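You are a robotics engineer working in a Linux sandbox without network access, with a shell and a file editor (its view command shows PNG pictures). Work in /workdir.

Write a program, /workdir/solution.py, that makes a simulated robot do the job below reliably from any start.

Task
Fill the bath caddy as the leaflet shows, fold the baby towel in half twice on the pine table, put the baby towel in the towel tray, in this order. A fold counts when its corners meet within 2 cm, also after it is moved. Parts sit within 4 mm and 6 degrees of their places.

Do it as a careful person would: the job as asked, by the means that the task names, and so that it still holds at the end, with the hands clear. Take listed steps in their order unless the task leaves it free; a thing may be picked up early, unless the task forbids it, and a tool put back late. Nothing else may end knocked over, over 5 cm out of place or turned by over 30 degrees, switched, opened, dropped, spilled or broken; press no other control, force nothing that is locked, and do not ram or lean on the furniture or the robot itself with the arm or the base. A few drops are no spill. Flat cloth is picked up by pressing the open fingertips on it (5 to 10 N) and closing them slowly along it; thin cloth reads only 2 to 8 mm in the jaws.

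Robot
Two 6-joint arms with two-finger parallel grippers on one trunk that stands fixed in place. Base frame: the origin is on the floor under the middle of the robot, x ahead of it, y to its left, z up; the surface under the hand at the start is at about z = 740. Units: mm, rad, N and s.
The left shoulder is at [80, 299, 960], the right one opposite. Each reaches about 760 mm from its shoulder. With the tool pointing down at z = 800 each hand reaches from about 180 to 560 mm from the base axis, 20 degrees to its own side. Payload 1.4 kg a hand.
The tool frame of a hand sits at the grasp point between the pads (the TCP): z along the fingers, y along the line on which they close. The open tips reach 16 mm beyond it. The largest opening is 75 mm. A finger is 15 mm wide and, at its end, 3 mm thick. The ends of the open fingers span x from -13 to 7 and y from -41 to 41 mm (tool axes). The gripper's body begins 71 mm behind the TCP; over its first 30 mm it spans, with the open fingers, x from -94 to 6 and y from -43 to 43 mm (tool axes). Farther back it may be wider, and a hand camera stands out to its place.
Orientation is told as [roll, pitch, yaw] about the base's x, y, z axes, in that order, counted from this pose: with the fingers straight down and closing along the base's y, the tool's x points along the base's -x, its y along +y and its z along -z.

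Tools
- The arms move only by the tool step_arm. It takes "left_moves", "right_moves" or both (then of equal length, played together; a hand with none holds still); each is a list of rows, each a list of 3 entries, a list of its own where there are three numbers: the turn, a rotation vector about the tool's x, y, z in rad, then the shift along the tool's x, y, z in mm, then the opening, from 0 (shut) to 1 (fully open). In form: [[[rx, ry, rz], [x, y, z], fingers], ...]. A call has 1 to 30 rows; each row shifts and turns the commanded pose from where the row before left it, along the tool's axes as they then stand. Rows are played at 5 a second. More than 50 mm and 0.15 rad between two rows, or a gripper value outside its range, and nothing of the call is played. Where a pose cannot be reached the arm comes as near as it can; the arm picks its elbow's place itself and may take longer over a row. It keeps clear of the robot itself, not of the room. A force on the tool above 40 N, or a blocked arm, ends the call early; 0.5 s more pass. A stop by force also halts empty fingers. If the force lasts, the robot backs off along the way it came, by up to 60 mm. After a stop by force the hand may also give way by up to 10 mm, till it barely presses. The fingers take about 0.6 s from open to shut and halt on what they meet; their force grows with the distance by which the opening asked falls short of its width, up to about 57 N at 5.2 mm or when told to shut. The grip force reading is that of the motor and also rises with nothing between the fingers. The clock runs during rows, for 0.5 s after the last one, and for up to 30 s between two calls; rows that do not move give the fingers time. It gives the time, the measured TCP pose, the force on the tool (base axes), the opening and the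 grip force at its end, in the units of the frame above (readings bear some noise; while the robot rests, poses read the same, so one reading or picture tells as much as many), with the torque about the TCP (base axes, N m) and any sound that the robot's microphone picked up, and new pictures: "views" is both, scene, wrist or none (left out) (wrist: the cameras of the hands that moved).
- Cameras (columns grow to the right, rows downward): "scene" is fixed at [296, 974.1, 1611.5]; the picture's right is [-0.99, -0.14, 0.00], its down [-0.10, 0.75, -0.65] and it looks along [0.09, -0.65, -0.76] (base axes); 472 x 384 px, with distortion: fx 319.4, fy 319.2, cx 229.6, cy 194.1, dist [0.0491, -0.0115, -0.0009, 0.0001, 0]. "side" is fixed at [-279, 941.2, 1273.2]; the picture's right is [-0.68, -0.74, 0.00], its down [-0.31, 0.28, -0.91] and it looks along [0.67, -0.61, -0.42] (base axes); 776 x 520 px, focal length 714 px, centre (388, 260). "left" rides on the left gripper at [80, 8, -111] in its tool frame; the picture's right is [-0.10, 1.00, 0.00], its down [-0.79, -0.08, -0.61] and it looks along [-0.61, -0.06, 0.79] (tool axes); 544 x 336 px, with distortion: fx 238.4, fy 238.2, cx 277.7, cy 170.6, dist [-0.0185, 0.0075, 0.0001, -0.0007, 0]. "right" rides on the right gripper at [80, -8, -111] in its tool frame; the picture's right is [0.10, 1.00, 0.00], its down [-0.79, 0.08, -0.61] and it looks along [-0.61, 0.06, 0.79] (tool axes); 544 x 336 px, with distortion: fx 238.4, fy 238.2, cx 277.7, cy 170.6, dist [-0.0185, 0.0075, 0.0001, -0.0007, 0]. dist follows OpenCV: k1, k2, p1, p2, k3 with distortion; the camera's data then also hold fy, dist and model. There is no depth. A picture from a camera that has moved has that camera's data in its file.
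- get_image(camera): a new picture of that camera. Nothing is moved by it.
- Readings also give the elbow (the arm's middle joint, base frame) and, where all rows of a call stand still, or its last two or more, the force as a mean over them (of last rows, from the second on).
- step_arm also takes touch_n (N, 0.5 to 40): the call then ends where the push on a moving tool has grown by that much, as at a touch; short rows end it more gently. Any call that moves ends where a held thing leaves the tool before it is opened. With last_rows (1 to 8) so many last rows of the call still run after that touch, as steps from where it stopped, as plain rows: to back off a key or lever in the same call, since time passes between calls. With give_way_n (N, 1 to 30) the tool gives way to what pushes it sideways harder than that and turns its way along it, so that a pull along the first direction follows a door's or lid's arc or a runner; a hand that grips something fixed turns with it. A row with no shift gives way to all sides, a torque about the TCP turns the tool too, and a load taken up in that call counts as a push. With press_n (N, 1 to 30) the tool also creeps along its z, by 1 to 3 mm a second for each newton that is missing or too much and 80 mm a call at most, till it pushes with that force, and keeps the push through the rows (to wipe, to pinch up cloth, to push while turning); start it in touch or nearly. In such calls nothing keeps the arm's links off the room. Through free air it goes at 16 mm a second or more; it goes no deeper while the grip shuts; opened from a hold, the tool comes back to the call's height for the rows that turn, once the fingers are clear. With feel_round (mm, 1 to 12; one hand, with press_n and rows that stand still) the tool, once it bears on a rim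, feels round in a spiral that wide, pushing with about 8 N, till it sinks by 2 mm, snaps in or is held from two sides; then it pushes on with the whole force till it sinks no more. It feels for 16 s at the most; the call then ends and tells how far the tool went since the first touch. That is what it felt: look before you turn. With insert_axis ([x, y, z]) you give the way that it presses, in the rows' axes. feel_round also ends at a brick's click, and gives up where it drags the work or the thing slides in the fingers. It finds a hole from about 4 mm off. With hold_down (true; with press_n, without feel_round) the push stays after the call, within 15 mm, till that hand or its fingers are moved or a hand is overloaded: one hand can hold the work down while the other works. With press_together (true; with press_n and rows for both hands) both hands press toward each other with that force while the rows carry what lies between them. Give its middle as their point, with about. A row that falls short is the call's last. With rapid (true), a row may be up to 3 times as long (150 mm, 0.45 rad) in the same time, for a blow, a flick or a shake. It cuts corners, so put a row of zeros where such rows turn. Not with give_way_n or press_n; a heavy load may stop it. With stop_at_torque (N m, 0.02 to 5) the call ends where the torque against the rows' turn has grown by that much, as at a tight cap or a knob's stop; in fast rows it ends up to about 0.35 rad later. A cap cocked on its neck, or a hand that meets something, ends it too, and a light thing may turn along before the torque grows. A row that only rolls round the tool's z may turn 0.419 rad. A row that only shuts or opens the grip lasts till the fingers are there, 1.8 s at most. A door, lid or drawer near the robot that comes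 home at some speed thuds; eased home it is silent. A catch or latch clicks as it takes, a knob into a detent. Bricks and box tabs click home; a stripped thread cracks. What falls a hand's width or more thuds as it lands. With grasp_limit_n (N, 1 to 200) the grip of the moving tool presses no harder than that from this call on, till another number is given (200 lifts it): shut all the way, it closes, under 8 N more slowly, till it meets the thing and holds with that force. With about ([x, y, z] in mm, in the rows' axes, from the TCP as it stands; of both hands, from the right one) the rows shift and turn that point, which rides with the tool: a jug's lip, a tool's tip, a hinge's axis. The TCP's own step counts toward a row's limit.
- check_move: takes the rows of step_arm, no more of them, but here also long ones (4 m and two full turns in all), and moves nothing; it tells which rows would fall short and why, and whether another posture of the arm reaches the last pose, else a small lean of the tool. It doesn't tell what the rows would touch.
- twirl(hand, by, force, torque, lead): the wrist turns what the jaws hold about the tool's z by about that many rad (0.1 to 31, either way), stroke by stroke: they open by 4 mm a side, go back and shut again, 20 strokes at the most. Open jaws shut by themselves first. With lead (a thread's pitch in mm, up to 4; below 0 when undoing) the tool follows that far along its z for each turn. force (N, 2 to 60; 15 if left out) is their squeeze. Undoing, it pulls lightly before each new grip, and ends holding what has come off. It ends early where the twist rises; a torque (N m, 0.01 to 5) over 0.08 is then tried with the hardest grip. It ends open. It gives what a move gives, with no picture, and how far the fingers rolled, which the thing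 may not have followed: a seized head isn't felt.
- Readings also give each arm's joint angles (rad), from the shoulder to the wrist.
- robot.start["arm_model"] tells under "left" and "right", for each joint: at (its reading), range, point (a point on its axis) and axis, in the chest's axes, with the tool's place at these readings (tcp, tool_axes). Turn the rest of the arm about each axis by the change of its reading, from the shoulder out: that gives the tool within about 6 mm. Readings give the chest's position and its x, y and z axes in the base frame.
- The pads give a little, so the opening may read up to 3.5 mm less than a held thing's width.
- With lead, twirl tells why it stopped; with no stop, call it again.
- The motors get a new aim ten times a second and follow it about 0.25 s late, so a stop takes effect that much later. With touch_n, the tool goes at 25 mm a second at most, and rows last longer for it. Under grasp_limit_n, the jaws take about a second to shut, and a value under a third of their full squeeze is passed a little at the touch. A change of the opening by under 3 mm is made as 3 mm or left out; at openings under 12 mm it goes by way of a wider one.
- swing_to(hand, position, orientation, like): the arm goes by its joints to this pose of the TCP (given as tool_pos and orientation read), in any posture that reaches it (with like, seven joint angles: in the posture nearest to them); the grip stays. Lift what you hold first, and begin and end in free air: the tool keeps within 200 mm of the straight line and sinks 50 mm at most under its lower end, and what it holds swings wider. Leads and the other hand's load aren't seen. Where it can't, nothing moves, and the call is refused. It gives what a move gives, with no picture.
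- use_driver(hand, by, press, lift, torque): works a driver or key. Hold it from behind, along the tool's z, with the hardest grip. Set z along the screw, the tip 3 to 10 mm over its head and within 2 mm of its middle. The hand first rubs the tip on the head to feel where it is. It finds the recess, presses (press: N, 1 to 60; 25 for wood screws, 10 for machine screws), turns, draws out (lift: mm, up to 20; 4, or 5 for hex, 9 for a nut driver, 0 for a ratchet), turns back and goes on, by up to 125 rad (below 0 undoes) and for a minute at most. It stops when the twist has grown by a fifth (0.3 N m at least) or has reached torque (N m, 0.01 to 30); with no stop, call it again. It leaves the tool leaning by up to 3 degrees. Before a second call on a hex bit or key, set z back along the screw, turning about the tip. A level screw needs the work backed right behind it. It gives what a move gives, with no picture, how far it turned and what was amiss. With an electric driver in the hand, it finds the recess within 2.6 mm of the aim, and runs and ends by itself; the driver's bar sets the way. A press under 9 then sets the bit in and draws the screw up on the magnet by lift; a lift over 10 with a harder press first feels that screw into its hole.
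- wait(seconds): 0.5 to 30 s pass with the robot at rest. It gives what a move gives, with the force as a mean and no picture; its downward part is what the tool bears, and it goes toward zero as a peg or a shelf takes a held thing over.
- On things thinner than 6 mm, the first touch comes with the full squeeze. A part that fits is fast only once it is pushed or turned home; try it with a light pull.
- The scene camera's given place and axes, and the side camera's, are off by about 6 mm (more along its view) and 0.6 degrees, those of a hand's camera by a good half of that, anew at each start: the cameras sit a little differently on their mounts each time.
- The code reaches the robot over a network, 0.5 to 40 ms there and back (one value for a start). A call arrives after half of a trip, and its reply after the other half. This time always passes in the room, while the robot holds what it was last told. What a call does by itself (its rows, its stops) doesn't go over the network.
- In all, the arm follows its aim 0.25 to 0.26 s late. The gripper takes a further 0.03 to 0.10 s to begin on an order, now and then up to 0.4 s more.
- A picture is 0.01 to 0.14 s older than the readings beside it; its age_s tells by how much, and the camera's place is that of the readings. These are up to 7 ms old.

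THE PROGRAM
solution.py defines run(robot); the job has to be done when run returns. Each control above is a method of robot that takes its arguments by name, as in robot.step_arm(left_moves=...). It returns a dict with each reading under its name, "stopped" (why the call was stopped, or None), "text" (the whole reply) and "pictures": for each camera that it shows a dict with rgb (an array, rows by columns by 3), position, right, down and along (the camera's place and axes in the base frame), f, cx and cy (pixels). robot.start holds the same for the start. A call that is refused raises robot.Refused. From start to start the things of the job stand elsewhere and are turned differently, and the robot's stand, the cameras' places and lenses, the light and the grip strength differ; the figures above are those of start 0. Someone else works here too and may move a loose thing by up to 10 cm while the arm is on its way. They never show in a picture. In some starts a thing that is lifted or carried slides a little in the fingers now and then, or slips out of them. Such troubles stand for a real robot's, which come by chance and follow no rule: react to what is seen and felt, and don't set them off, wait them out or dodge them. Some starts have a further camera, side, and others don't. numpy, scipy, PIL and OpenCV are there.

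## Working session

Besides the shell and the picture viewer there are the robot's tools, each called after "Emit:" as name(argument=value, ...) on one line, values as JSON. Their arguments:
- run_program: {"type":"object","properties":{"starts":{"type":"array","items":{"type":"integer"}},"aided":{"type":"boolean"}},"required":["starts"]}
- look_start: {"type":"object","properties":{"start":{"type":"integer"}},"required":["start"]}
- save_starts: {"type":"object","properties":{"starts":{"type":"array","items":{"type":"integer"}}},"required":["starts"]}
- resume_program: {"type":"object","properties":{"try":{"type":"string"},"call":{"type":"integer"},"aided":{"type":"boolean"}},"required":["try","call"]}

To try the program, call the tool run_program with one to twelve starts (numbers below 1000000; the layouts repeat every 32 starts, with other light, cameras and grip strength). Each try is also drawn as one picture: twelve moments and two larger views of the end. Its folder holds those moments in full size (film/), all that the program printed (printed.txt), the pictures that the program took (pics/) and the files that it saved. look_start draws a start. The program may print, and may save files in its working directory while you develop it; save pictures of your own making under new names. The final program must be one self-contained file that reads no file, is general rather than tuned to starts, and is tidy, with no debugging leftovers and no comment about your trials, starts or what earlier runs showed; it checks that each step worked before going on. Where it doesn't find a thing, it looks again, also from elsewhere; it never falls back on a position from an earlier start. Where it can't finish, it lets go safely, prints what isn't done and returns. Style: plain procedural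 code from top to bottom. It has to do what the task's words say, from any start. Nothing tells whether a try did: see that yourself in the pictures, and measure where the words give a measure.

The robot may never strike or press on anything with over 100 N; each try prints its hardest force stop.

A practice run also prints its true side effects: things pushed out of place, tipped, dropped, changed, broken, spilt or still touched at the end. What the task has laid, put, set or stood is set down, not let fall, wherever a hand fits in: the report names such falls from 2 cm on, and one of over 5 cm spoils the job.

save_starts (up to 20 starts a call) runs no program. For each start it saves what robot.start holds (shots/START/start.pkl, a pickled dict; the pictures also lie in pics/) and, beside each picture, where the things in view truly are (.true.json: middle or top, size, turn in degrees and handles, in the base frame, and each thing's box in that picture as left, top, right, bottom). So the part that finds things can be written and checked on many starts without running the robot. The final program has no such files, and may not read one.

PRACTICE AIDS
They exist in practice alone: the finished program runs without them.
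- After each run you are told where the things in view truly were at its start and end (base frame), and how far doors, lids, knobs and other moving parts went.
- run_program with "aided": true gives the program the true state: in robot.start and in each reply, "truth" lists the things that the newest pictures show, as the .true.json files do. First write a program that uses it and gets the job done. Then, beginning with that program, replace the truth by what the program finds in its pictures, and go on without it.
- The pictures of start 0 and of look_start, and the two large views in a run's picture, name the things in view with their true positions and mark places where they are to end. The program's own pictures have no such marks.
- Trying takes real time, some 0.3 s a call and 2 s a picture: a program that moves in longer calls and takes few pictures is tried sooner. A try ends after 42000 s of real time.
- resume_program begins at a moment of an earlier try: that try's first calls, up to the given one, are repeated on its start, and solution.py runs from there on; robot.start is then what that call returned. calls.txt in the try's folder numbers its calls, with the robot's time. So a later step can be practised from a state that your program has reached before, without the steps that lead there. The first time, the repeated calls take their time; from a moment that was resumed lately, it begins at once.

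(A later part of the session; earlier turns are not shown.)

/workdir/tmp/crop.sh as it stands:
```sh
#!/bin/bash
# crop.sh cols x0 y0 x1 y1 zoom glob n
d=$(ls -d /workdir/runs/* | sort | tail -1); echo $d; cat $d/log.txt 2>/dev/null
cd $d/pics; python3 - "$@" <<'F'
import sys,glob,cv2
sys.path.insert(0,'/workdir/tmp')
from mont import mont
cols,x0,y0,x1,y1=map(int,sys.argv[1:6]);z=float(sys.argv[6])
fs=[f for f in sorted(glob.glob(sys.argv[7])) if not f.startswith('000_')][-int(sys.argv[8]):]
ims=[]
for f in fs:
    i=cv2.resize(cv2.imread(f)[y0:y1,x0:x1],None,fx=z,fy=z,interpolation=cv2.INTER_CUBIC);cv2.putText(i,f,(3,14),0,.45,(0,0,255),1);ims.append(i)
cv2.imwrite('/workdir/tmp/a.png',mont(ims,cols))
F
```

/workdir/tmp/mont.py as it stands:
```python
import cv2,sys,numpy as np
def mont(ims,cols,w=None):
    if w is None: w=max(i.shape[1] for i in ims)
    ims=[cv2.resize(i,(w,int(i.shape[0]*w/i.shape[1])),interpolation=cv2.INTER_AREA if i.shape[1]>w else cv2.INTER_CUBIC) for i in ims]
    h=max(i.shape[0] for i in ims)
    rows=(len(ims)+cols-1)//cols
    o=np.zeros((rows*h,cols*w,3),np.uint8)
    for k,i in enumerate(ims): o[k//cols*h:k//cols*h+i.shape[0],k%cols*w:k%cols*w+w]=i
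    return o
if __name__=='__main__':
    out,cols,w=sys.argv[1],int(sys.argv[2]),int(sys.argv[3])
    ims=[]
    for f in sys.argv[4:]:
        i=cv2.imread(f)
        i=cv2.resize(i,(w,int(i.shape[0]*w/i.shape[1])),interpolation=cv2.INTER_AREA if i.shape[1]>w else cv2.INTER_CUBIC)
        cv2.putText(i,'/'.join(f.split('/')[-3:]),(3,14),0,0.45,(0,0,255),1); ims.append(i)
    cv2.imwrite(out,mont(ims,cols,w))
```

Emit:
resume_program(try="035_start10", call=71, aided=true)

```text
start 10: the program ran to its end; ended at 132 s after 20 calls; force stops 0; side effects: none; picture: runs/036_start10/film.png
truly, at the start (base frame, mm): bath caddy middle [509.0, 408.0, 760.0], turned -90.0 degrees; bath foam bottle middle [640.0, 632.0, 802.0], turned 59.0 degrees; shampoo bottle middle [447.0, 669.0, 799.0], turned 23.0 degrees; body milk bottle middle [631.0, 406.0, 794.0], turned -1.0 degrees; massage oil bottle middle [287.0, 553.0, 789.0], turned -96.0 degrees; caddy divider middle [318.0, 673.0, 769.0], turned -83.0 degrees; caddy divider middle [325.0, 622.0, 769.0], turned -83.0 degrees; baby soap middle [361.0, 499.0, 752.0], turned -90.0 degrees; cream jar middle [613.0, 723.0, 763.0], turned -1.0 degrees; little duck middle [292.0, 465.0, 764.0], turned 53.0 degrees; baby hairbrush middle [305.0, 357.0, 805.0], turned -74.0 degrees; bath thermometer middle [363.0, 377.0, 797.0], turned -74.0 degrees; baby towel middle [440.0, 95.0, 745.0], its own corners [[278.0, 233.0, 743.0], [266.0, -26.0, 743.0], [602.0, -21.0, 743.0], [616.0, 205.0, 743.0]], 96% lying open; pine table top [645.0, 250.0, 740.0], turned -90.0 degrees; towel tray top [416.0, -143.0, 744.0], turned -85.0 degrees; brush block middle [334.0, 368.0, 756.0], turned -74.0 degrees
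truly, at the end (base frame, mm): bath caddy middle [509.0, 408.0, 760.0], turned -90.0 degrees; bath foam bottle middle [640.0, 632.0, 802.0], turned 59.0 degrees; shampoo bottle middle [447.0, 669.0, 799.0], turned 23.0 degrees; body milk bottle middle [631.0, 406.0, 794.0], turned -1.0 degrees; massage oil bottle middle [287.0, 553.0, 789.0], turned -96.0 degrees; caddy divider middle [318.0, 673.0, 769.0], turned -83.0 degrees; caddy divider middle [325.0, 622.0, 769.0], turned -83.0 degrees; baby soap middle [361.0, 499.0, 752.0], turned -90.0 degrees; cream jar middle [613.0, 723.0, 763.0], turned -1.0 degrees; little duck middle [292.0, 465.0, 764.0], turned 53.0 degrees; baby hairbrush middle [305.0, 357.0, 805.0], turned -74.0 degrees; bath thermometer middle [363.0, 377.0, 797.0], turned -74.0 degrees; baby towel middle [394.0, 174.0, 752.0], its own corners [[473.0, 226.0, 749.0], [474.0, 247.0, 743.0], [469.0, 226.0, 764.0], [469.0, 235.0, 743.0]], 28% lying open; pine table top [645.0, 250.0, 740.0], turned -90.0 degrees; towel tray top [416.0, -144.0, 744.0], turned -85.0 degrees; brush block middle [334.0, 368.0, 756.0], turned -74.0 degrees
```

```bash
cd /workdir && tmp/crop.sh 3 230 210 490 390 1.6 '*side.png' 6
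```

```text
/workdir/runs/036_start10
72 start2 [471. 232. 750. 476. -18. 758. 474. -21. 743. 466. 239. 743.] 758.0 0.51 {}
grip [array([ 0.4, -3.1,  0.1])] [4.6] [array([ 1.1, -3.6, -2.4])]
79 grip2 [471. 222. 750. 469. -31. 756. 470. -28. 743. 467. 232. 743.] 769.0 0.5 {}
81 k0 [471. 224. 750. 460.  18. 826. 461.  15. 813. 466. 233. 743.] 826.0 0.4 {}
4.1 [0.1 9.2 4.7] [   0.    0. -100.]
83 k1 [471. 224. 750. 450.  65. 872. 452.  62. 861. 466. 233. 743.] 872.0 0.31 {}
4.1 [-2.  -3.6 -6.9] [ 12.5  15.5 -98. ]
85 k2 [471. 224. 750. 447. 129. 830. 451. 124. 818. 466. 233. 743.] 830.0 0.28 {}
4.1 [-1.3 -4.2 -3.8] [ 19.   27.4 -94.3]
87 k3 [472. 225. 750. 443. 182. 807. 450. 174. 794. 468. 234. 743.] 807.0 0.25 {}
4.1 [ 0.2 -7.  -3.5] [ 23.6  37.6 -89.6]
91 up [473. 226. 749. 474. 247. 743. 469. 226. 764. 469. 235. 743.] 772.0 0.28 {}
[[ 3.7 -9.1  6. ]
 [ 5.4 11.8  0. ]
 [-0.3 -9.  21. ]
 [ 0.   0.   0. ]]
```

View /workdir/tmp/a.png

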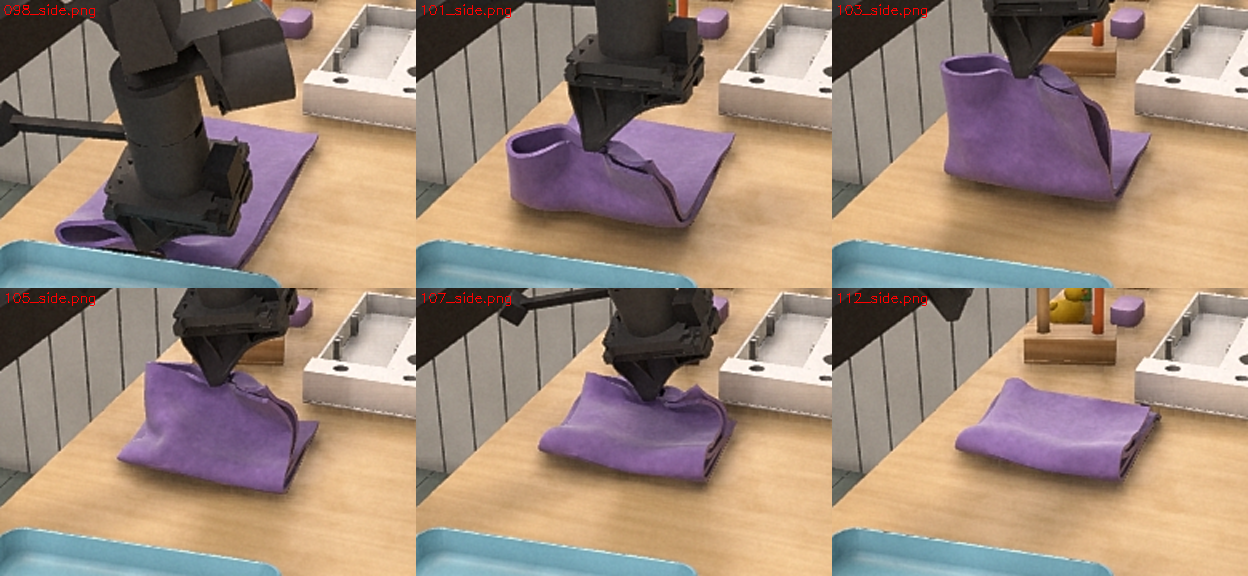

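```bash
cd /workdir; ls; ls src dev tmp | head -100; wc -l src/* dev/*.py
```

```text
dev
pics
runs
shots
solution.py
src
start0
tmp
dev:
__pycache__
arm0.py
build.sh
cadfit.py
cam0.py
cloth.py
common.py
errfit.py
kin.py
lib.py
t_cal.py
t_err.py
t_err2.py
t_err3.py
tail_geo.py
tail_nudge.py
tail_x.py

src:
p0_head.py
p1_arm.py
p2_cam.py

tmp:
a.png
b.png
cad.pkl
crop.sh
k0.py
last.sh
mont.py
t1.py
t2.py
t3.py
t4.py
t5.py
t6.py
t7.py
t8.py
t9.py
truth.py
x_diag.py
x_fold1.py
x_fold2.py
x_nearfar.py
   20 src/p0_head.py
  285 src/p1_arm.py
  269 src/p2_cam.py
   27 dev/arm0.py
   97 dev/cadfit.py
   20 dev/cam0.py
  138 dev/cloth.py
   37 dev/common.py
   30 dev/errfit.py
   39 dev/kin.py
  574 dev/lib.py
   26 dev/t_cal.py
   33 dev/t_err.py
   43 dev/t_err2.py
   34 dev/t_err3.py
   36 dev/tail_geo.py
   19 dev/tail_nudge.py
    3 dev/tail_x.py
 1730 total
```

```bash
cd /workdir; cat src/p0_head.py src/p1_arm.py
```

```text
"""Fill the bath caddy, fold the baby towel twice and lay it in the towel tray.

Both arms are first calibrated on the caddy with their hand cameras. After that every
thing is measured in a picture just before it is gripped, in the hand, and in its place.
Units are mm and rad, in the base frame.
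"""
from types import SimpleNamespace as Record

import cv2
import numpy as np
from scipy.optimize import least_squares
from scipy.spatial.transform import Rotation

TABLE = 740.0
UP = np.array([0.0, 0.0, 1.0])


class Trouble(Exception):
    """A step did not work out; the text says why."""


# ---------------------------------------------------------------- kinematics

DOWNWARD = np.diag([-1.0, 1.0, -1.0])
WRIST_TO_TCP = np.array([44.0, 0.0, 166.3])
FOREARM = np.hypot(60.0, 245.0)
JOINT_LOW = np.array([-1.9, -1.535, 0.035, -1.535, -1.535, -2.059])
JOINT_HIGH = np.array([1.9, 2.059, 3.054, 1.535, 1.535, 2.059])


def rot_x(a):
    c, s = np.cos(a), np.sin(a)
    return np.array([[1, 0, 0], [0, c, -s], [0, s, c]])


def rot_y(a):
    c, s = np.cos(a), np.sin(a)
    return np.array([[c, 0, s], [0, 1, 0], [-s, 0, c]])


def rot_z(a):
    c, s = np.cos(a), np.sin(a)
    return np.array([[c, -s, 0], [s, c, 0], [0, 0, 1]])


def rot(vector):
    return cv2.Rodrigues(np.array(vector, float))[0]


def rot_vector(R):
    return Rotation.from_matrix(R).as_rotvec()


def wrap(a, period=2 * np.pi):
    return (a + period / 2) % period - period / 2


def yaw_of(R):
    return np.arctan2(R[1, 0], R[0, 0])


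def tool_axes(yaw, lean=0.0):
    """Fingers closing level, across the direction yaw, with their tips leaning toward it."""
    return rot_z(yaw) @ rot_y(-lean) @ DOWNWARD


def shoulder(arm):
    return np.array([60.0, 300.0 * arm.side, 960.0]) + arm.shift


def heading(arm, point):
    return np.arctan2(point[1] - 300.0 * arm.side, point[0] - 60.0)


def chain(arm, q):
    """The tool's pose, and a point on and the direction of each joint's axis."""
    base = rot_z(q[0])
    upper = base @ rot_y(q[1])
    fore = upper @ rot_y(q[2])
    hand = fore @ rot_y(q[3])
    R = hand @ rot_x(q[4]) @ rot_z(q[5])
    points = shoulder(arm) + np.cumsum(
        [np.zeros(3), base[:, 0] * 20, upper[:, 2] * 264, fore @ [-60, 0, 245], hand[:, 2] * 74, np.zeros(3)], 0)
    axes = np.array([UP, base[:, 1], base[:, 1], base[:, 1], hand[:, 0], R[:, 2]])
    return points[5] + R @ WRIST_TO_TCP, R, points, axes


def forward(arm, q):
    return chain(arm, q)[:2]


def inverse(arm, p, R):
    """Joint angles for a tool pose, or None beyond the arm's length."""
    w = p - R @ WRIST_TO_TCP - shoulder(arm)
    turn = np.arctan2(w[1], w[0])
    M = rot_z(-turn) @ R
    pitch = np.arctan2(M[0, 2], M[2, 2]) % (2 * np.pi)
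    N = rot_y(-pitch) @ M
    u, v = np.hypot(w[0], w[1]) - 20 - 74 * np.sin(pitch), w[2] - 74 * np.cos(pitch)
    c = (u * u + v * v - 264 ** 2 - FOREARM ** 2) / (2 * 264 * FOREARM)
    if abs(c) > 1:
        return None
    bend = np.arccos(c)
    q1 = np.arctan2(u, v) - np.arctan2(FOREARM * np.sin(bend), 264 + FOREARM * np.cos(bend))
    q2 = bend + np.arctan2(60, 245)
    return np.array([turn, q1, q2, pitch - q1 - q2, np.arctan2(-N[1, 2], N[2, 2]), np.arctan2(-N[0, 1], N[0, 0])])


def motors_for(arm, p, R):
    """Motor angles that bring the calibrated tool to a pose, or None."""
    q = inverse(arm, np.asarray(p, float), R)
    return None if q is None else q - arm.offsets


def slack(q):
    """How far a posture is from the ends of the joints and from the stretched elbow."""
    if q is None:
        return -1.0
    return min((q - JOINT_LOW).min(), (JOINT_HIGH - q).min(), (q[2] - 0.42) / 2)


def reaches(arm, p, R, margin=0.04):
    return slack(motors_for(arm, p, R)) > margin


# -------------------------------------------------------------------- motion
# A joint sticks until its command leads it by a certain angle. That lead is added
# to the commands, and trimmed from the readings wherever the arm stops in free air.

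GEAR_PLAY = np.array([0.35, 0.06, 0.025, 0.06, 0.1, 0.12])
PLAY_ENDS = np.array([0.008, 0.04, 0.03, 0.03, 0.03, 0.03])
RUN_IN = np.array([0.005, 0.008, 0.008, 0.008, 0.008, 0.008])
ROW_UNITS = np.repeat([np.radians(0.01), 0.1], 3)


def read_pose(reply, hand):
    R = Rotation.from_euler("xyz", reply[hand + "_orientation"]).as_matrix() @ DOWNWARD
    return np.array(reply[hand + "_tool_pos"], float), R


def take_readings(arm, reply):
    p, R = read_pose(reply, arm.hand)
    q = inverse(arm, p + arm.shift, R)
    arm.q = arm.q if q is None else q
    arm.width = reply[arm.hand + "_gripper_width"]


def new_arm(robot, hand):
    arm = Record(robot=robot, hand=hand, side=1 if hand == "left" else -1, grip=1.0, q=None,
                 offsets=np.zeros(6), shift=np.zeros(3), trim=np.zeros((2, 6)), remainder=np.zeros(6))
    take_readings(arm, robot.start)
    arm.command = arm.q.copy()
    p, R = read_pose(robot.start, hand)
    view = view_of(robot.start["pictures"][hand])
    arm.mount = arm.given_mount = (R.T @ (view.p - p), R.T @ view.R)
    return arm


def gear_angles(arm):
    """The motor angles less the play that the motors' pull takes up."""
    return arm.q - GEAR_PLAY * np.clip(arm.command - arm.q, -PLAY_ENDS, PLAY_ENDS)


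def tool_pose(arm):
    return forward(arm, gear_angles(arm) + arm.offsets)


def leads(arm, q):
    """The leads at which the joints begin to turn backward (row 0) and forward (row 1)."""
    reach = np.linalg.norm((chain(arm, q)[2][4] - shoulder(arm))[:2])
    band = np.array([6.5, 6 + 0.048 * reach, 16.5, 18, 16, 13]) * 1e-3
    middle = np.array([0, -4, 0, -1, 0, 0]) * 1e-3
    return np.array([middle - band, middle + band]) + arm.trim


def row_between(arm, a, b, grip):
    """The row from one joint command to another; what its rounding loses is carried over."""
    (pa, Ra), (pb, Rb) = forward(arm, a), forward(arm, b)
    wanted = np.r_[rot_vector(Ra.T @ Rb), Ra.T @ (pb - pa)] + arm.remainder
    row = np.round(wanted / ROW_UNITS) * ROW_UNITS
    arm.remainder = wanted - row
    return [row[:3].tolist(), row[3:].tolist(), float(grip)]


def regain_command(arm, reply):
    """After a stop the command is unknown: set it to the pose that the arm has."""
    arm.command, arm.remainder = arm.q.copy(), np.zeros(6)
    try:
        take_readings(arm, arm.robot.swing_to(hand=arm.hand, position=reply[arm.hand + "_tool_pos"], like=reply[arm.hand + "_joint angles"],
                                              orientation=reply[arm.hand + "_orientation"]))
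    except arm.robot.Refused:
        pass


def play(tracks, **options):
    """Send joint commands. A track is (arm, commands, openings); all are equally long."""
    arms = [track[0] for track in tracks]
    rows, sent = [], [[arm.command for arm in arms]]
    for k in range(len(tracks[0][1])):
        starts, goals = sent[-1], [np.clip(track[1][k], JOINT_LOW + 0.002, JOINT_HIGH - 0.002) for track in tracks]
        parts = 1
        for arm, a, b in zip(arms, starts, goals):
            (pa, Ra), (pb, Rb) = forward(arm, a), forward(arm, b)
            parts = max(parts, int(np.linalg.norm(pb - pa) / 44) + 1, int(np.linalg.norm(rot_vector(Ra.T @ Rb)) / 0.13) + 1)
        for n in range(parts):
            sent.append([a + (b - a) * (n + 1) / parts for a, b in zip(starts, goals)])
            rows.append([row_between(arm, a, b, track[2][k]) for arm, a, b, track in zip(arms, sent[-2], sent[-1], tracks)])
    for first in range(0, len(rows), 30):
        last = min(first + 30, len(rows))
        reply = arms[0].robot.step_arm(**{arm.hand + "_moves": [row[i] for row in rows[first:last]]
                                          for i, arm in enumerate(arms)}, **options)
        for i, arm in enumerate(arms):
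            take_readings(arm, reply)
            arm.command, arm.grip = sent[last][i], rows[last - 1][i][2]
        if reply["stopped"]:
            for arm in arms:
                regain_command(arm, reply)
            raise Trouble(str(reply["stopped"]))
    return reply


def with_leads(arm, postures):
    """Commands that make the joints follow a list of postures, and each joint's last run in one direction."""
    lead, at, run, commands = arm.command - arm.q, arm.q.copy(), np.zeros(6), []
    for q in postures:
        step = np.where(np.abs(q - at) > 0.0012, q - at, 0)
        backward, onward = leads(arm, q)
        lead = np.where(step > 0, onward, np.where(step < 0, backward, lead))
        run = np.where(run * step < 0, step, run + step)
        at = at + step
        commands.append(at + lead)
    return commands, run


def follow(*tracks, rest=1, learn=0.25, **options):
    """Run (arm, postures) tracks together and come to rest; learn is 0 where the tool may touch something."""
    plans = [(arm, *with_leads(arm, postures)) for arm, postures in tracks]
    reply = play([(arm, commands + commands[-1:] * rest, [arm.grip] * (len(commands) + rest))
                  for arm, commands, _ in plans], **options)
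    for (arm, postures), (_, _, run) in zip(tracks, plans):
        for j in np.flatnonzero(np.abs(run) > 0.003):
            arm.trim[int(run[j] > 0), j] += learn * np.clip(postures[-1][j] - arm.q[j], -0.02, 0.02)
        arm.trim = arm.trim.clip(-0.03, 0.03)
    return reply


def line(arm, start, end, step, about=np.zeros(3), count=None):
    """Postures on the straight way between two tool poses; about is the tool's point that goes straight."""
    (pa, Ra), (pb, Rb) = start, end
    a, b = pa + Ra @ about, np.asarray(pb, float) + Rb @ about
    turn = rot_vector(Ra.T @ Rb)
    count = count or int(max(np.linalg.norm(b - a) / step, np.linalg.norm(turn) / (step * 0.004))) + 1
    postures = []
    for k in range(1, count + 1):
        R = Ra @ rot(turn * k / count)
        postures.append(motors_for(arm, a + (b - a) * k / count - R @ about, R))
    if min(slack(q) for q in postures) < -0.03:
        raise Trouble("a pose is out of reach")
    return postures


def run_in(arm, p, R, back, rows=4):
    """Postures that come to a pose from p + back so that every joint ends turning one known way."""
    goal, start = motors_for(arm, p, R), motors_for(arm, p + back, R)
    if goal is None or start is None:
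        raise Trouble("a pose is out of reach")
    way = np.where(np.abs(goal - start) > 0.002, np.sign(goal - start), np.where(goal >= arm.q, 1, -1))
    span = way * np.maximum(np.abs(goal - start), RUN_IN)
    return [goal - span * k / rows for k in (rows, *range(rows, -1, -1))]


def move(arm, p, R, back=None, within=2.0, tries=4, step=30.0, about=np.zeros(3)):
    """Go straight to a pose. With back, arrive from that offset, again and again till the tool's
    point about is within so many mm. Gives the error left."""
    p = np.asarray(p, float)
    if back is None:
        follow((arm, line(arm, tool_pose(arm), (p, R), step, about)))
    for attempt in range(0 if back is None else tries):
        way = line(arm, tool_pose(arm), (p + back, R), step, about)[:-1]
        follow((arm, way + run_in(arm, p, R, back)), learn=0.6)
        if np.linalg.norm(miss(arm, p, R, about)) < within:
            break
    return miss(arm, p, R, about)


def miss(arm, p, R, about=np.zeros(3)):
    """The way from where the tool's point about is to where a pose puts it."""
    at, axes = tool_pose(arm)
    return p - at + (R - axes) @ about


def joint_line(start, goal, step=0.09):
    count = int(np.abs(goal - start).max() / step) + 1
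    return [start + (goal - start) * (k + 1) / count for k in range(count)]


def swing(arm, goal):
    """Go by the joints to a posture."""
    follow((arm, joint_line(arm.q, goal)), rest=3, learn=0.15)


def set_fingers(arm, opening, rows=1, **options):
    """Go to an opening in mm, evenly over so many rows."""
    grips = np.linspace(min(arm.grip, max(arm.width, opening) / 75), opening / 75, rows + 1)[1:].clip(0, 1)
    return play([(arm, [arm.command] * (rows + 1), [*grips, grips[-1]])], **options)
```

```bash
cd /workdir; cat src/p2_cam.py
```

```text
# ------------------------------------------------------------------- cameras

def view_of(picture):
    u, _, vt = np.linalg.svd(np.array([picture["right"], picture["down"], picture["along"]], float).T)
    return Record(rgb=np.ascontiguousarray(picture["rgb"]), p=np.array(picture["position"], float), R=u @ vt,
                  focal=np.array([picture["f"], picture.get("fy", picture["f"])], float),
                  centre=np.array([picture["cx"], picture["cy"]], float),
                  dist=np.array(picture.get("dist", np.zeros(5)), float),
                  hidden=np.zeros(picture["rgb"].shape[:2], bool))


def project(view, points, pose=None):
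    """Pixels of points; those behind or far beside the camera land far outside the picture."""
    p, R = pose or (view.p, view.R)
    local = (np.reshape(points, (-1, 3)) - p) @ R
    depth = np.maximum(local[:, 2], 1.0)
    x, y = local[:, 0] / depth, local[:, 1] / depth
    k1, k2, p1, p2 = view.dist[:4]
    r2 = np.minimum(x * x + y * y, 2.5)
    k = 1 + k1 * r2 + k2 * r2 * r2
    xy = np.c_[x * (k + 2 * p1 * y.clip(-2, 2) + 2 * p2 * x.clip(-2, 2)) + p2 * r2,
               y * (k + 2 * p1 * y.clip(-2, 2) + 2 * p2 * x.clip(-2, 2)) + p1 * r2]
    return xy.clip(-30, 30) * view.focal + view.centre


def on_level(view, pixels, z):
    """Where the rays through pixels meet the height z."""
    K = np.array([[view.focal[0], 0, view.centre[0]], [0, view.focal[1], view.centre[1]], [0, 0, 1]])
    xy = cv2.undistortPoints(np.reshape(pixels, (-1, 1, 2)).astype(float), K, view.dist)[:, 0]
    rays = np.c_[xy, np.ones(len(xy))] @ view.R.T
    return view.p + rays * ((z - view.p[2]) / np.minimum(rays[:, 2], -0.02))[:, None]


def sample(image, pixels):
    """Values of a float image between its pixels."""
    grid = np.reshape(pixels, (len(pixels), -1, 2)).astype(np.float32)
    values = cv2.remap(image, grid[..., 0], grid[..., 1], cv2.INTER_LINEAR, borderMode=cv2.BORDER_REPLICATE)
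    return values.reshape(np.shape(pixels)[:-1] + image.shape[2:])


def in_sight(view, pixels, border=3):
    height, width = view.hidden.shape
    col, row = np.moveaxis(np.asarray(pixels), -1, 0)
    inside = (col >= border) & (col < width - border) & (row >= border) & (row < height - border)
    return inside & ~view.hidden[row.clip(0, height - 1).astype(int), col.clip(0, width - 1).astype(int)]


def from_above(view, image, centre, size, z, scale):
    """The image as a map of the level z (rows along y, columns along x), and where that is in sight."""
    x, y = np.meshgrid(*(centre[k] + (np.arange(int(size[k] / scale)) - (int(size[k] / scale) - 1) / 2) * scale for k in (0, 1)))
    pixels = project(view, np.stack([x, y, np.full_like(x, z)], -1)).reshape(*x.shape, 2)
    return sample(image, pixels), in_sight(view, pixels, 1)


def gripper_mask(rgb):
    """The pixels of the black gripper, which reaches into the picture from below."""
    soft = cv2.GaussianBlur(rgb, (5, 5), 0).astype(np.float32)
    light, spread = soft.max(2), soft.max(2) - soft.min(2)
    limit = 0.42 * np.percentile(light[:len(light) // 2], 70)
    dark = cv2.morphologyEx(((light < limit) & (spread < 0.45 * limit)).astype(np.uint8), cv2.MORPH_OPEN, np.ones((3, 3)))
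    labels = cv2.connectedComponents(dark)[1]
    counts = np.bincount(labels[-30:, labels.shape[1] // 3:-labels.shape[1] // 3].ravel(), minlength=2)
    return cv2.dilate((labels == counts[1:].argmax() + 1).astype(np.uint8), np.ones((7, 7))) > 0


def look(arm):
    """A new picture of the hand's camera, with its calibrated pose."""
    take_readings(arm, arm.robot.wait(seconds=0.5))
    view = view_of(arm.robot.get_image(camera=arm.hand)["pictures"][arm.hand])
    view.angles, view.tool = gear_angles(arm), tool_pose(arm)
    view.p, view.R = view.tool[0] + view.tool[1] @ arm.mount[0], view.tool[1] @ arm.mount[1]
    view.hidden = gripper_mask(view.rgb)
    return view


def shifted(pose, change):
    """A pose moved by change: a shift, and a turn in mrad about its own origin."""
    return pose[0] + change[:3], rot(np.multiply(change[3:6], 1e-3)) @ pose[1]


def robust_step(J, residuals, scale, prior, prior_offset):
    """The Gauss-Newton step under a Cauchy loss, and its information matrix."""
    step = np.zeros(J.shape[1])
    for _ in range(6):
        weights = 1 / (1 + ((residuals + J @ step) / scale) ** 2) / scale ** 2
        information = J.T @ (J * weights[:, None])
        step = -np.linalg.solve(information + prior, J.T @ (weights * residuals) + prior @ prior_offset)
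    return step, information


def strongest(profiles, offsets):
    """The place and height of each profile's peak; the height is 0 where it lies at an end."""
    best = profiles.argmax(1)
    k, i = best.clip(1, len(offsets) - 2), np.arange(len(best))
    a, b, c = profiles[i, k - 1], profiles[i, k], profiles[i, k + 1]
    place = offsets[k] + (offsets[1] - offsets[0]) * np.clip((a - c) / (2 * (a - 2 * b + c) - 1e-6), -1, 1)
    return place, np.where(best == k, b, 0)


# ----------------------------------------------------------------- the caddy
# Its frame: the middle of its foot, x toward the small holes, y toward the bottles' row.

CADDY_HOLES = [(-101, 40, 21), (-45, 40, 19.5), (11, 40, 18), (67, 40, 16), (116, 37, 7.25), (116, -35, 8.25)]


def caddy_edges():
    """Points on the caddy's upper edges, the way to their bright side, and the walls that must face away."""
    points, bright, wall = [], [], []
    for x, y, radius in CADDY_HOLES:
        for a in np.linspace(0, 2 * np.pi, 24 if radius > 10 else 14, endpoint=False):
            points.append([x + radius * np.cos(a), y + radius * np.sin(a), 40])
            bright.append([np.cos(a), np.sin(a), 0])
            wall.append(0)
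    for a, b, z, toward, low in [((-133, 71), (133, 71), 40, (0, -1), 0), ((133, -71), (133, 71), 40, (-1, 0), 0),
                                 ((-133, 9), (-133, 71), 40, (1, 0), 0), ((99, -71), (133, -71), 40, (0, 1), 0),
                                 ((-123, 9), (91, 9), 40, (0, 1), 0), ((99, -71), (99, 9), 40, (1, 0), 0),
                                 ((-133, -70.5), (91, -70.5), 33, (0, 1), 1), ((-132.7, -70), (-132.7, -3), 33, (1, 0), 1)]:
        for t in np.linspace(0.06, 0.94, int(np.hypot(*np.subtract(a, b)) / 6.5)):
            points.append([*np.add(np.multiply(a, 1 - t), np.multiply(b, t)), z])
            bright.append([*toward, 0])
            wall.append(low)
    return np.array(points, float), np.array(bright, float), np.array(wall, bool)


CADDY_EDGES = caddy_edges()


def fit_caddy(view, pose, spread, searches):
    """Fit the caddy's edges from a guess of its pose, whose six errors are about spread (mm, mrad).
    Gives the pose, the share of the edges in sight that agree, their number and the fit's information."""
    points, bright, low_wall = CADDY_EDGES
    image = cv2.GaussianBlur(view.rgb.min(2).astype(np.float32), (0, 0), 0.7)
    prior = np.diag(np.r_[1 / np.square(spread), 6.0])
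    change = np.zeros(7)
    for search in searches:
        p, R = shifted(pose, change)
        world, toward = points @ R.T + p, bright @ R.T
        pixels = project(view, world)
        along = project(view, world + 0.2 * np.cross(toward, R[:, 2])) - pixels
        along /= np.linalg.norm(along, axis=1)[:, None] + 1e-9
        normal = np.c_[-along[:, 1], along[:, 0]]
        normal *= np.sign(((project(view, world + 0.2 * toward) - pixels) * normal).sum(1))[:, None]
        offsets = np.arange(-search - 1, search + 1.01, 0.25)
        spots = pixels[:, None] + offsets[:, None] * normal[:, None]
        profiles = sum(sample(image, spots + k * along[:, None]) for k in (-1, 0, 1)) / 3
        found, contrast = strongest(profiles[:, 8:] - profiles[:, :-8], offsets[4:-4])
        seen = in_sight(view, pixels, 5) & (~low_wall | (((view.p - world) * toward).sum(1) > 0))
        good = seen & (contrast > 12)
        if good.sum() < 25:
            return pose, 0.0, 0, np.zeros((6, 6))
        columns = [((project(view, points[good] @ Rk.T + pk) - pixels[good]) * normal[good]).sum(1) / 0.05
                   for pk, Rk in (shifted(pose, change + 0.05 * e) for e in np.eye(7)[:6])]
        J = np.column_stack(columns + [np.ones(good.sum())])
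        step, information = robust_step(J, change[6] - found[good], max(search / 4, 0.4), prior, change)
        residuals = change[6] - found[good] + J @ step
        change += step
    information = information[:6, :6] - np.outer(information[:6, 6], information[6, :6]) / (information[6, 6] + 6)
    agree = int((np.abs(residuals) < 0.7).sum())
    return shifted(pose, change), agree / seen.sum(), agree, information


def caddy_candidates(view, centre, size, yaws):
    """Poses at which a map of the picture looks like the caddy's top, best first."""
    white = cv2.GaussianBlur(view.rgb.min(2).astype(np.float32), (0, 0), 0.8)
    chart, seen = from_above(view, white, centre, size, TABLE + 40, 3.0)
    if seen.sum() < 2000:
        return []
    chart = np.where(seen, np.maximum(chart, 0.8 * np.median(chart[seen])), np.median(chart[seen])).astype(np.float32)
    found = []
    for yaw in yaws:
        def corners(points):
            return np.int32((np.array(points) @ rot_z(yaw)[:2, :2].T / 3 + 55) * 16)
        template = np.zeros((111, 111), np.float32)
        cv2.fillPoly(template, [corners([(-133, 71), (133, 71), (133, -71), (-133, -71)])], 0.6, shift=4)
        cv2.fillPoly(template, [corners([(-133, 71), (133, 71), (133, -71), (99, -71), (99, 9), (-133, 9)])], 1, shift=4)
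        for x, y, radius in CADDY_HOLES:
            cv2.circle(template, corners([(x, y)])[0].tolist(), int(radius * 16 / 3), 0, -1, shift=4)
        _, score, _, (col, row) = cv2.minMaxLoc(cv2.matchTemplate(chart, cv2.GaussianBlur(template, (0, 0), 1), cv2.TM_CCOEFF_NORMED))
        xy = centre[:2] + (np.array([col, row]) + 55 - (np.array(chart.shape[::-1]) - 1) / 2) * 3
        found.append((score, (np.r_[xy, TABLE], rot_z(yaw))))
    return [pose for score, pose in sorted(found, key=lambda item: -item[0]) if score > 0.3]


def search_caddy(view, centre, size, yaws, spread):
    """The best fit of the caddy within a part of the table, or None."""
    fits = [fit_caddy(view, pose, spread, (12, 9, 6, 6, 4, 3, 2, 2)) for pose in caddy_candidates(view, centre, size, yaws)[:5]]
    fits = [fit for fit in fits if fit[1] > 0.6 and fit[2] > 110]
    return max(fits, key=lambda fit: fit[2]) if fits else None


# --------------------------------------------------------------- calibration

def solve_calibration(arm, shots, caddy, caddy_spread):
    """Set the joint offsets, the shoulder's shift and the camera's mount that best explain the
    caddy's fits in shots. Gives the caddy's pose."""
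    arm.shift = np.zeros(3)
    working = [inverse(arm, shoulder(arm) + [x, 0, -150], tool_axes(0, 0.1)) for x in (300, 400)]

    def unpack(x):
        mount = (arm.given_mount[0] + x[9:12], rot(x[12:15] * 1e-3) @ arm.given_mount[1])
        return x[:6] * 1e-3, x[6:9], mount, shifted(caddy, [x[15], x[16], 0, 0, 0, x[17]])

    def residuals(x):
        offsets, shift, mount, (p, R) = unpack(x)
        out = [x[:6] / [15, 12, 15, 80, 50, 50], shift / 25, x[9:12] / 3.5, x[12:15] / 6.5, x[15:] / caddy_spread]
        out += [(forward(arm, q + offsets)[0] + shift - forward(arm, q)[0]) / 7 for q in working]
        for view, (seen_p, seen_R), weight in shots:
            tool_p, tool_R = forward(arm, view.angles + offsets)
            turn = tool_R @ mount[1] @ view.R.T
            miss = tool_p + shift + tool_R @ mount[0] + turn @ (seen_p - view.p) - p
            out.append(weight @ np.r_[miss, 1e3 * rot_vector(turn @ seen_R @ R.T)])
        return np.concatenate(out)

    arm.offsets, arm.shift, arm.mount, caddy = unpack(least_squares(residuals, np.zeros(18), loss="soft_l1", f_scale=2.0).x)
    return caddy


def calibration_postures(arm, caddy, count):
    """Postures, as unlike each other as can be, from which the hand's camera sees the caddy."""
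    random, found = np.random.default_rng(0), []
    for _ in range(3000):
        turn = heading(arm, caddy[0])
        R = rot_z(turn) @ rot_y(-random.uniform(-0.1, 0.9)) @ rot_x(random.uniform(-0.35, 0.35)) @ tool_axes(random.uniform(-1.3, 1.3))
        p = caddy[0] + 30 * UP - R @ (random.uniform(230, 400 - 70 * min(arm.side, 0)) * np.array([-0.3, 0, 0.95]) + arm.mount[0])
        q = motors_for(arm, p, R)
        camera = p + R @ arm.mount[0]
        if (slack(q) > 0.08 and 1.2 < q[2] < 2.3 and min(p[2], camera[2] - 20) > 925 and 230 < p[0] < caddy[0][0] + 30
                and camera[0] > 190 and (p[1] > 150 if arm.side > 0 else p[1] < 230)):
            found.append(q)
    chosen = [arm.q]
    while found and len(chosen) <= count:
        gaps = np.linalg.norm((np.array(found)[:, None] - chosen) * [2, 1.5, 1, 1, 1.5, 0.6], axis=2).min(1)
        chosen.append(found.pop(gaps.argmax()))
    ordered = [chosen.pop(0)]
    while chosen:
        ordered.append(chosen.pop(int(np.argmin([np.abs(q - ordered[-1]).max() for q in chosen]))))
    return ordered[1:]


def calibrate(arm, caddy, caddy_spread, count):
    """Calibrate the arm from several pictures of the caddy. Gives the caddy's pose."""
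    shots, guess = [], caddy
    for q in calibration_postures(arm, caddy, count + 4):
        swing(arm, q)
        view = look(arm)
        fit = fit_caddy(view, guess, [10, 10, 10, 30, 30, 30], (10, 6, 4, 2, 2)) if len(shots) > 1 else None
        if fit is None or fit[1] < 0.7 or fit[2] < 110:
            fit = search_caddy(view, guess[0], (560, 560), yaw_of(guess[1]) + np.radians([-8, -4, 0, 4, 8]), [30, 30, 25, 90, 90, 90])
        if fit is not None:
            doubt = np.linalg.inv(fit[3] + 1e-6 * np.eye(6)) + np.diag(np.square([0.5, 0.5, 0.4, 1.5, 1.5, 1.5]))
            shots.append((view, fit[0], np.linalg.cholesky(np.linalg.inv(doubt)).T))
            guess = solve_calibration(arm, shots, caddy, caddy_spread)
        if len(shots) == count:
            break
    if len(shots) < 3:
        raise Trouble("the " + arm.hand + " hand's camera did not see the caddy well enough")
    return guess


def find_caddy(arm):
    """Look for the caddy from above, from one place after another."""
    for x, y in [(400, 350), (450, 250), (450, 480), (330, 350), (500, 350)]:
        swing(arm, motors_for(arm, [x, y, 1000], tool_axes(0, 0.1 + max(x - 420, 0) * 0.003)))
        fit = search_caddy(look(arm), np.array([500, y]), (760, 860), np.radians(np.arange(0, 360, 6)), [30, 30, 25, 90, 90, 90])
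        if fit is not None:
            return np.r_[fit[0][0][:2], TABLE], rot_z(yaw_of(fit[0][1]))
    raise Trouble("the caddy was not found")
```

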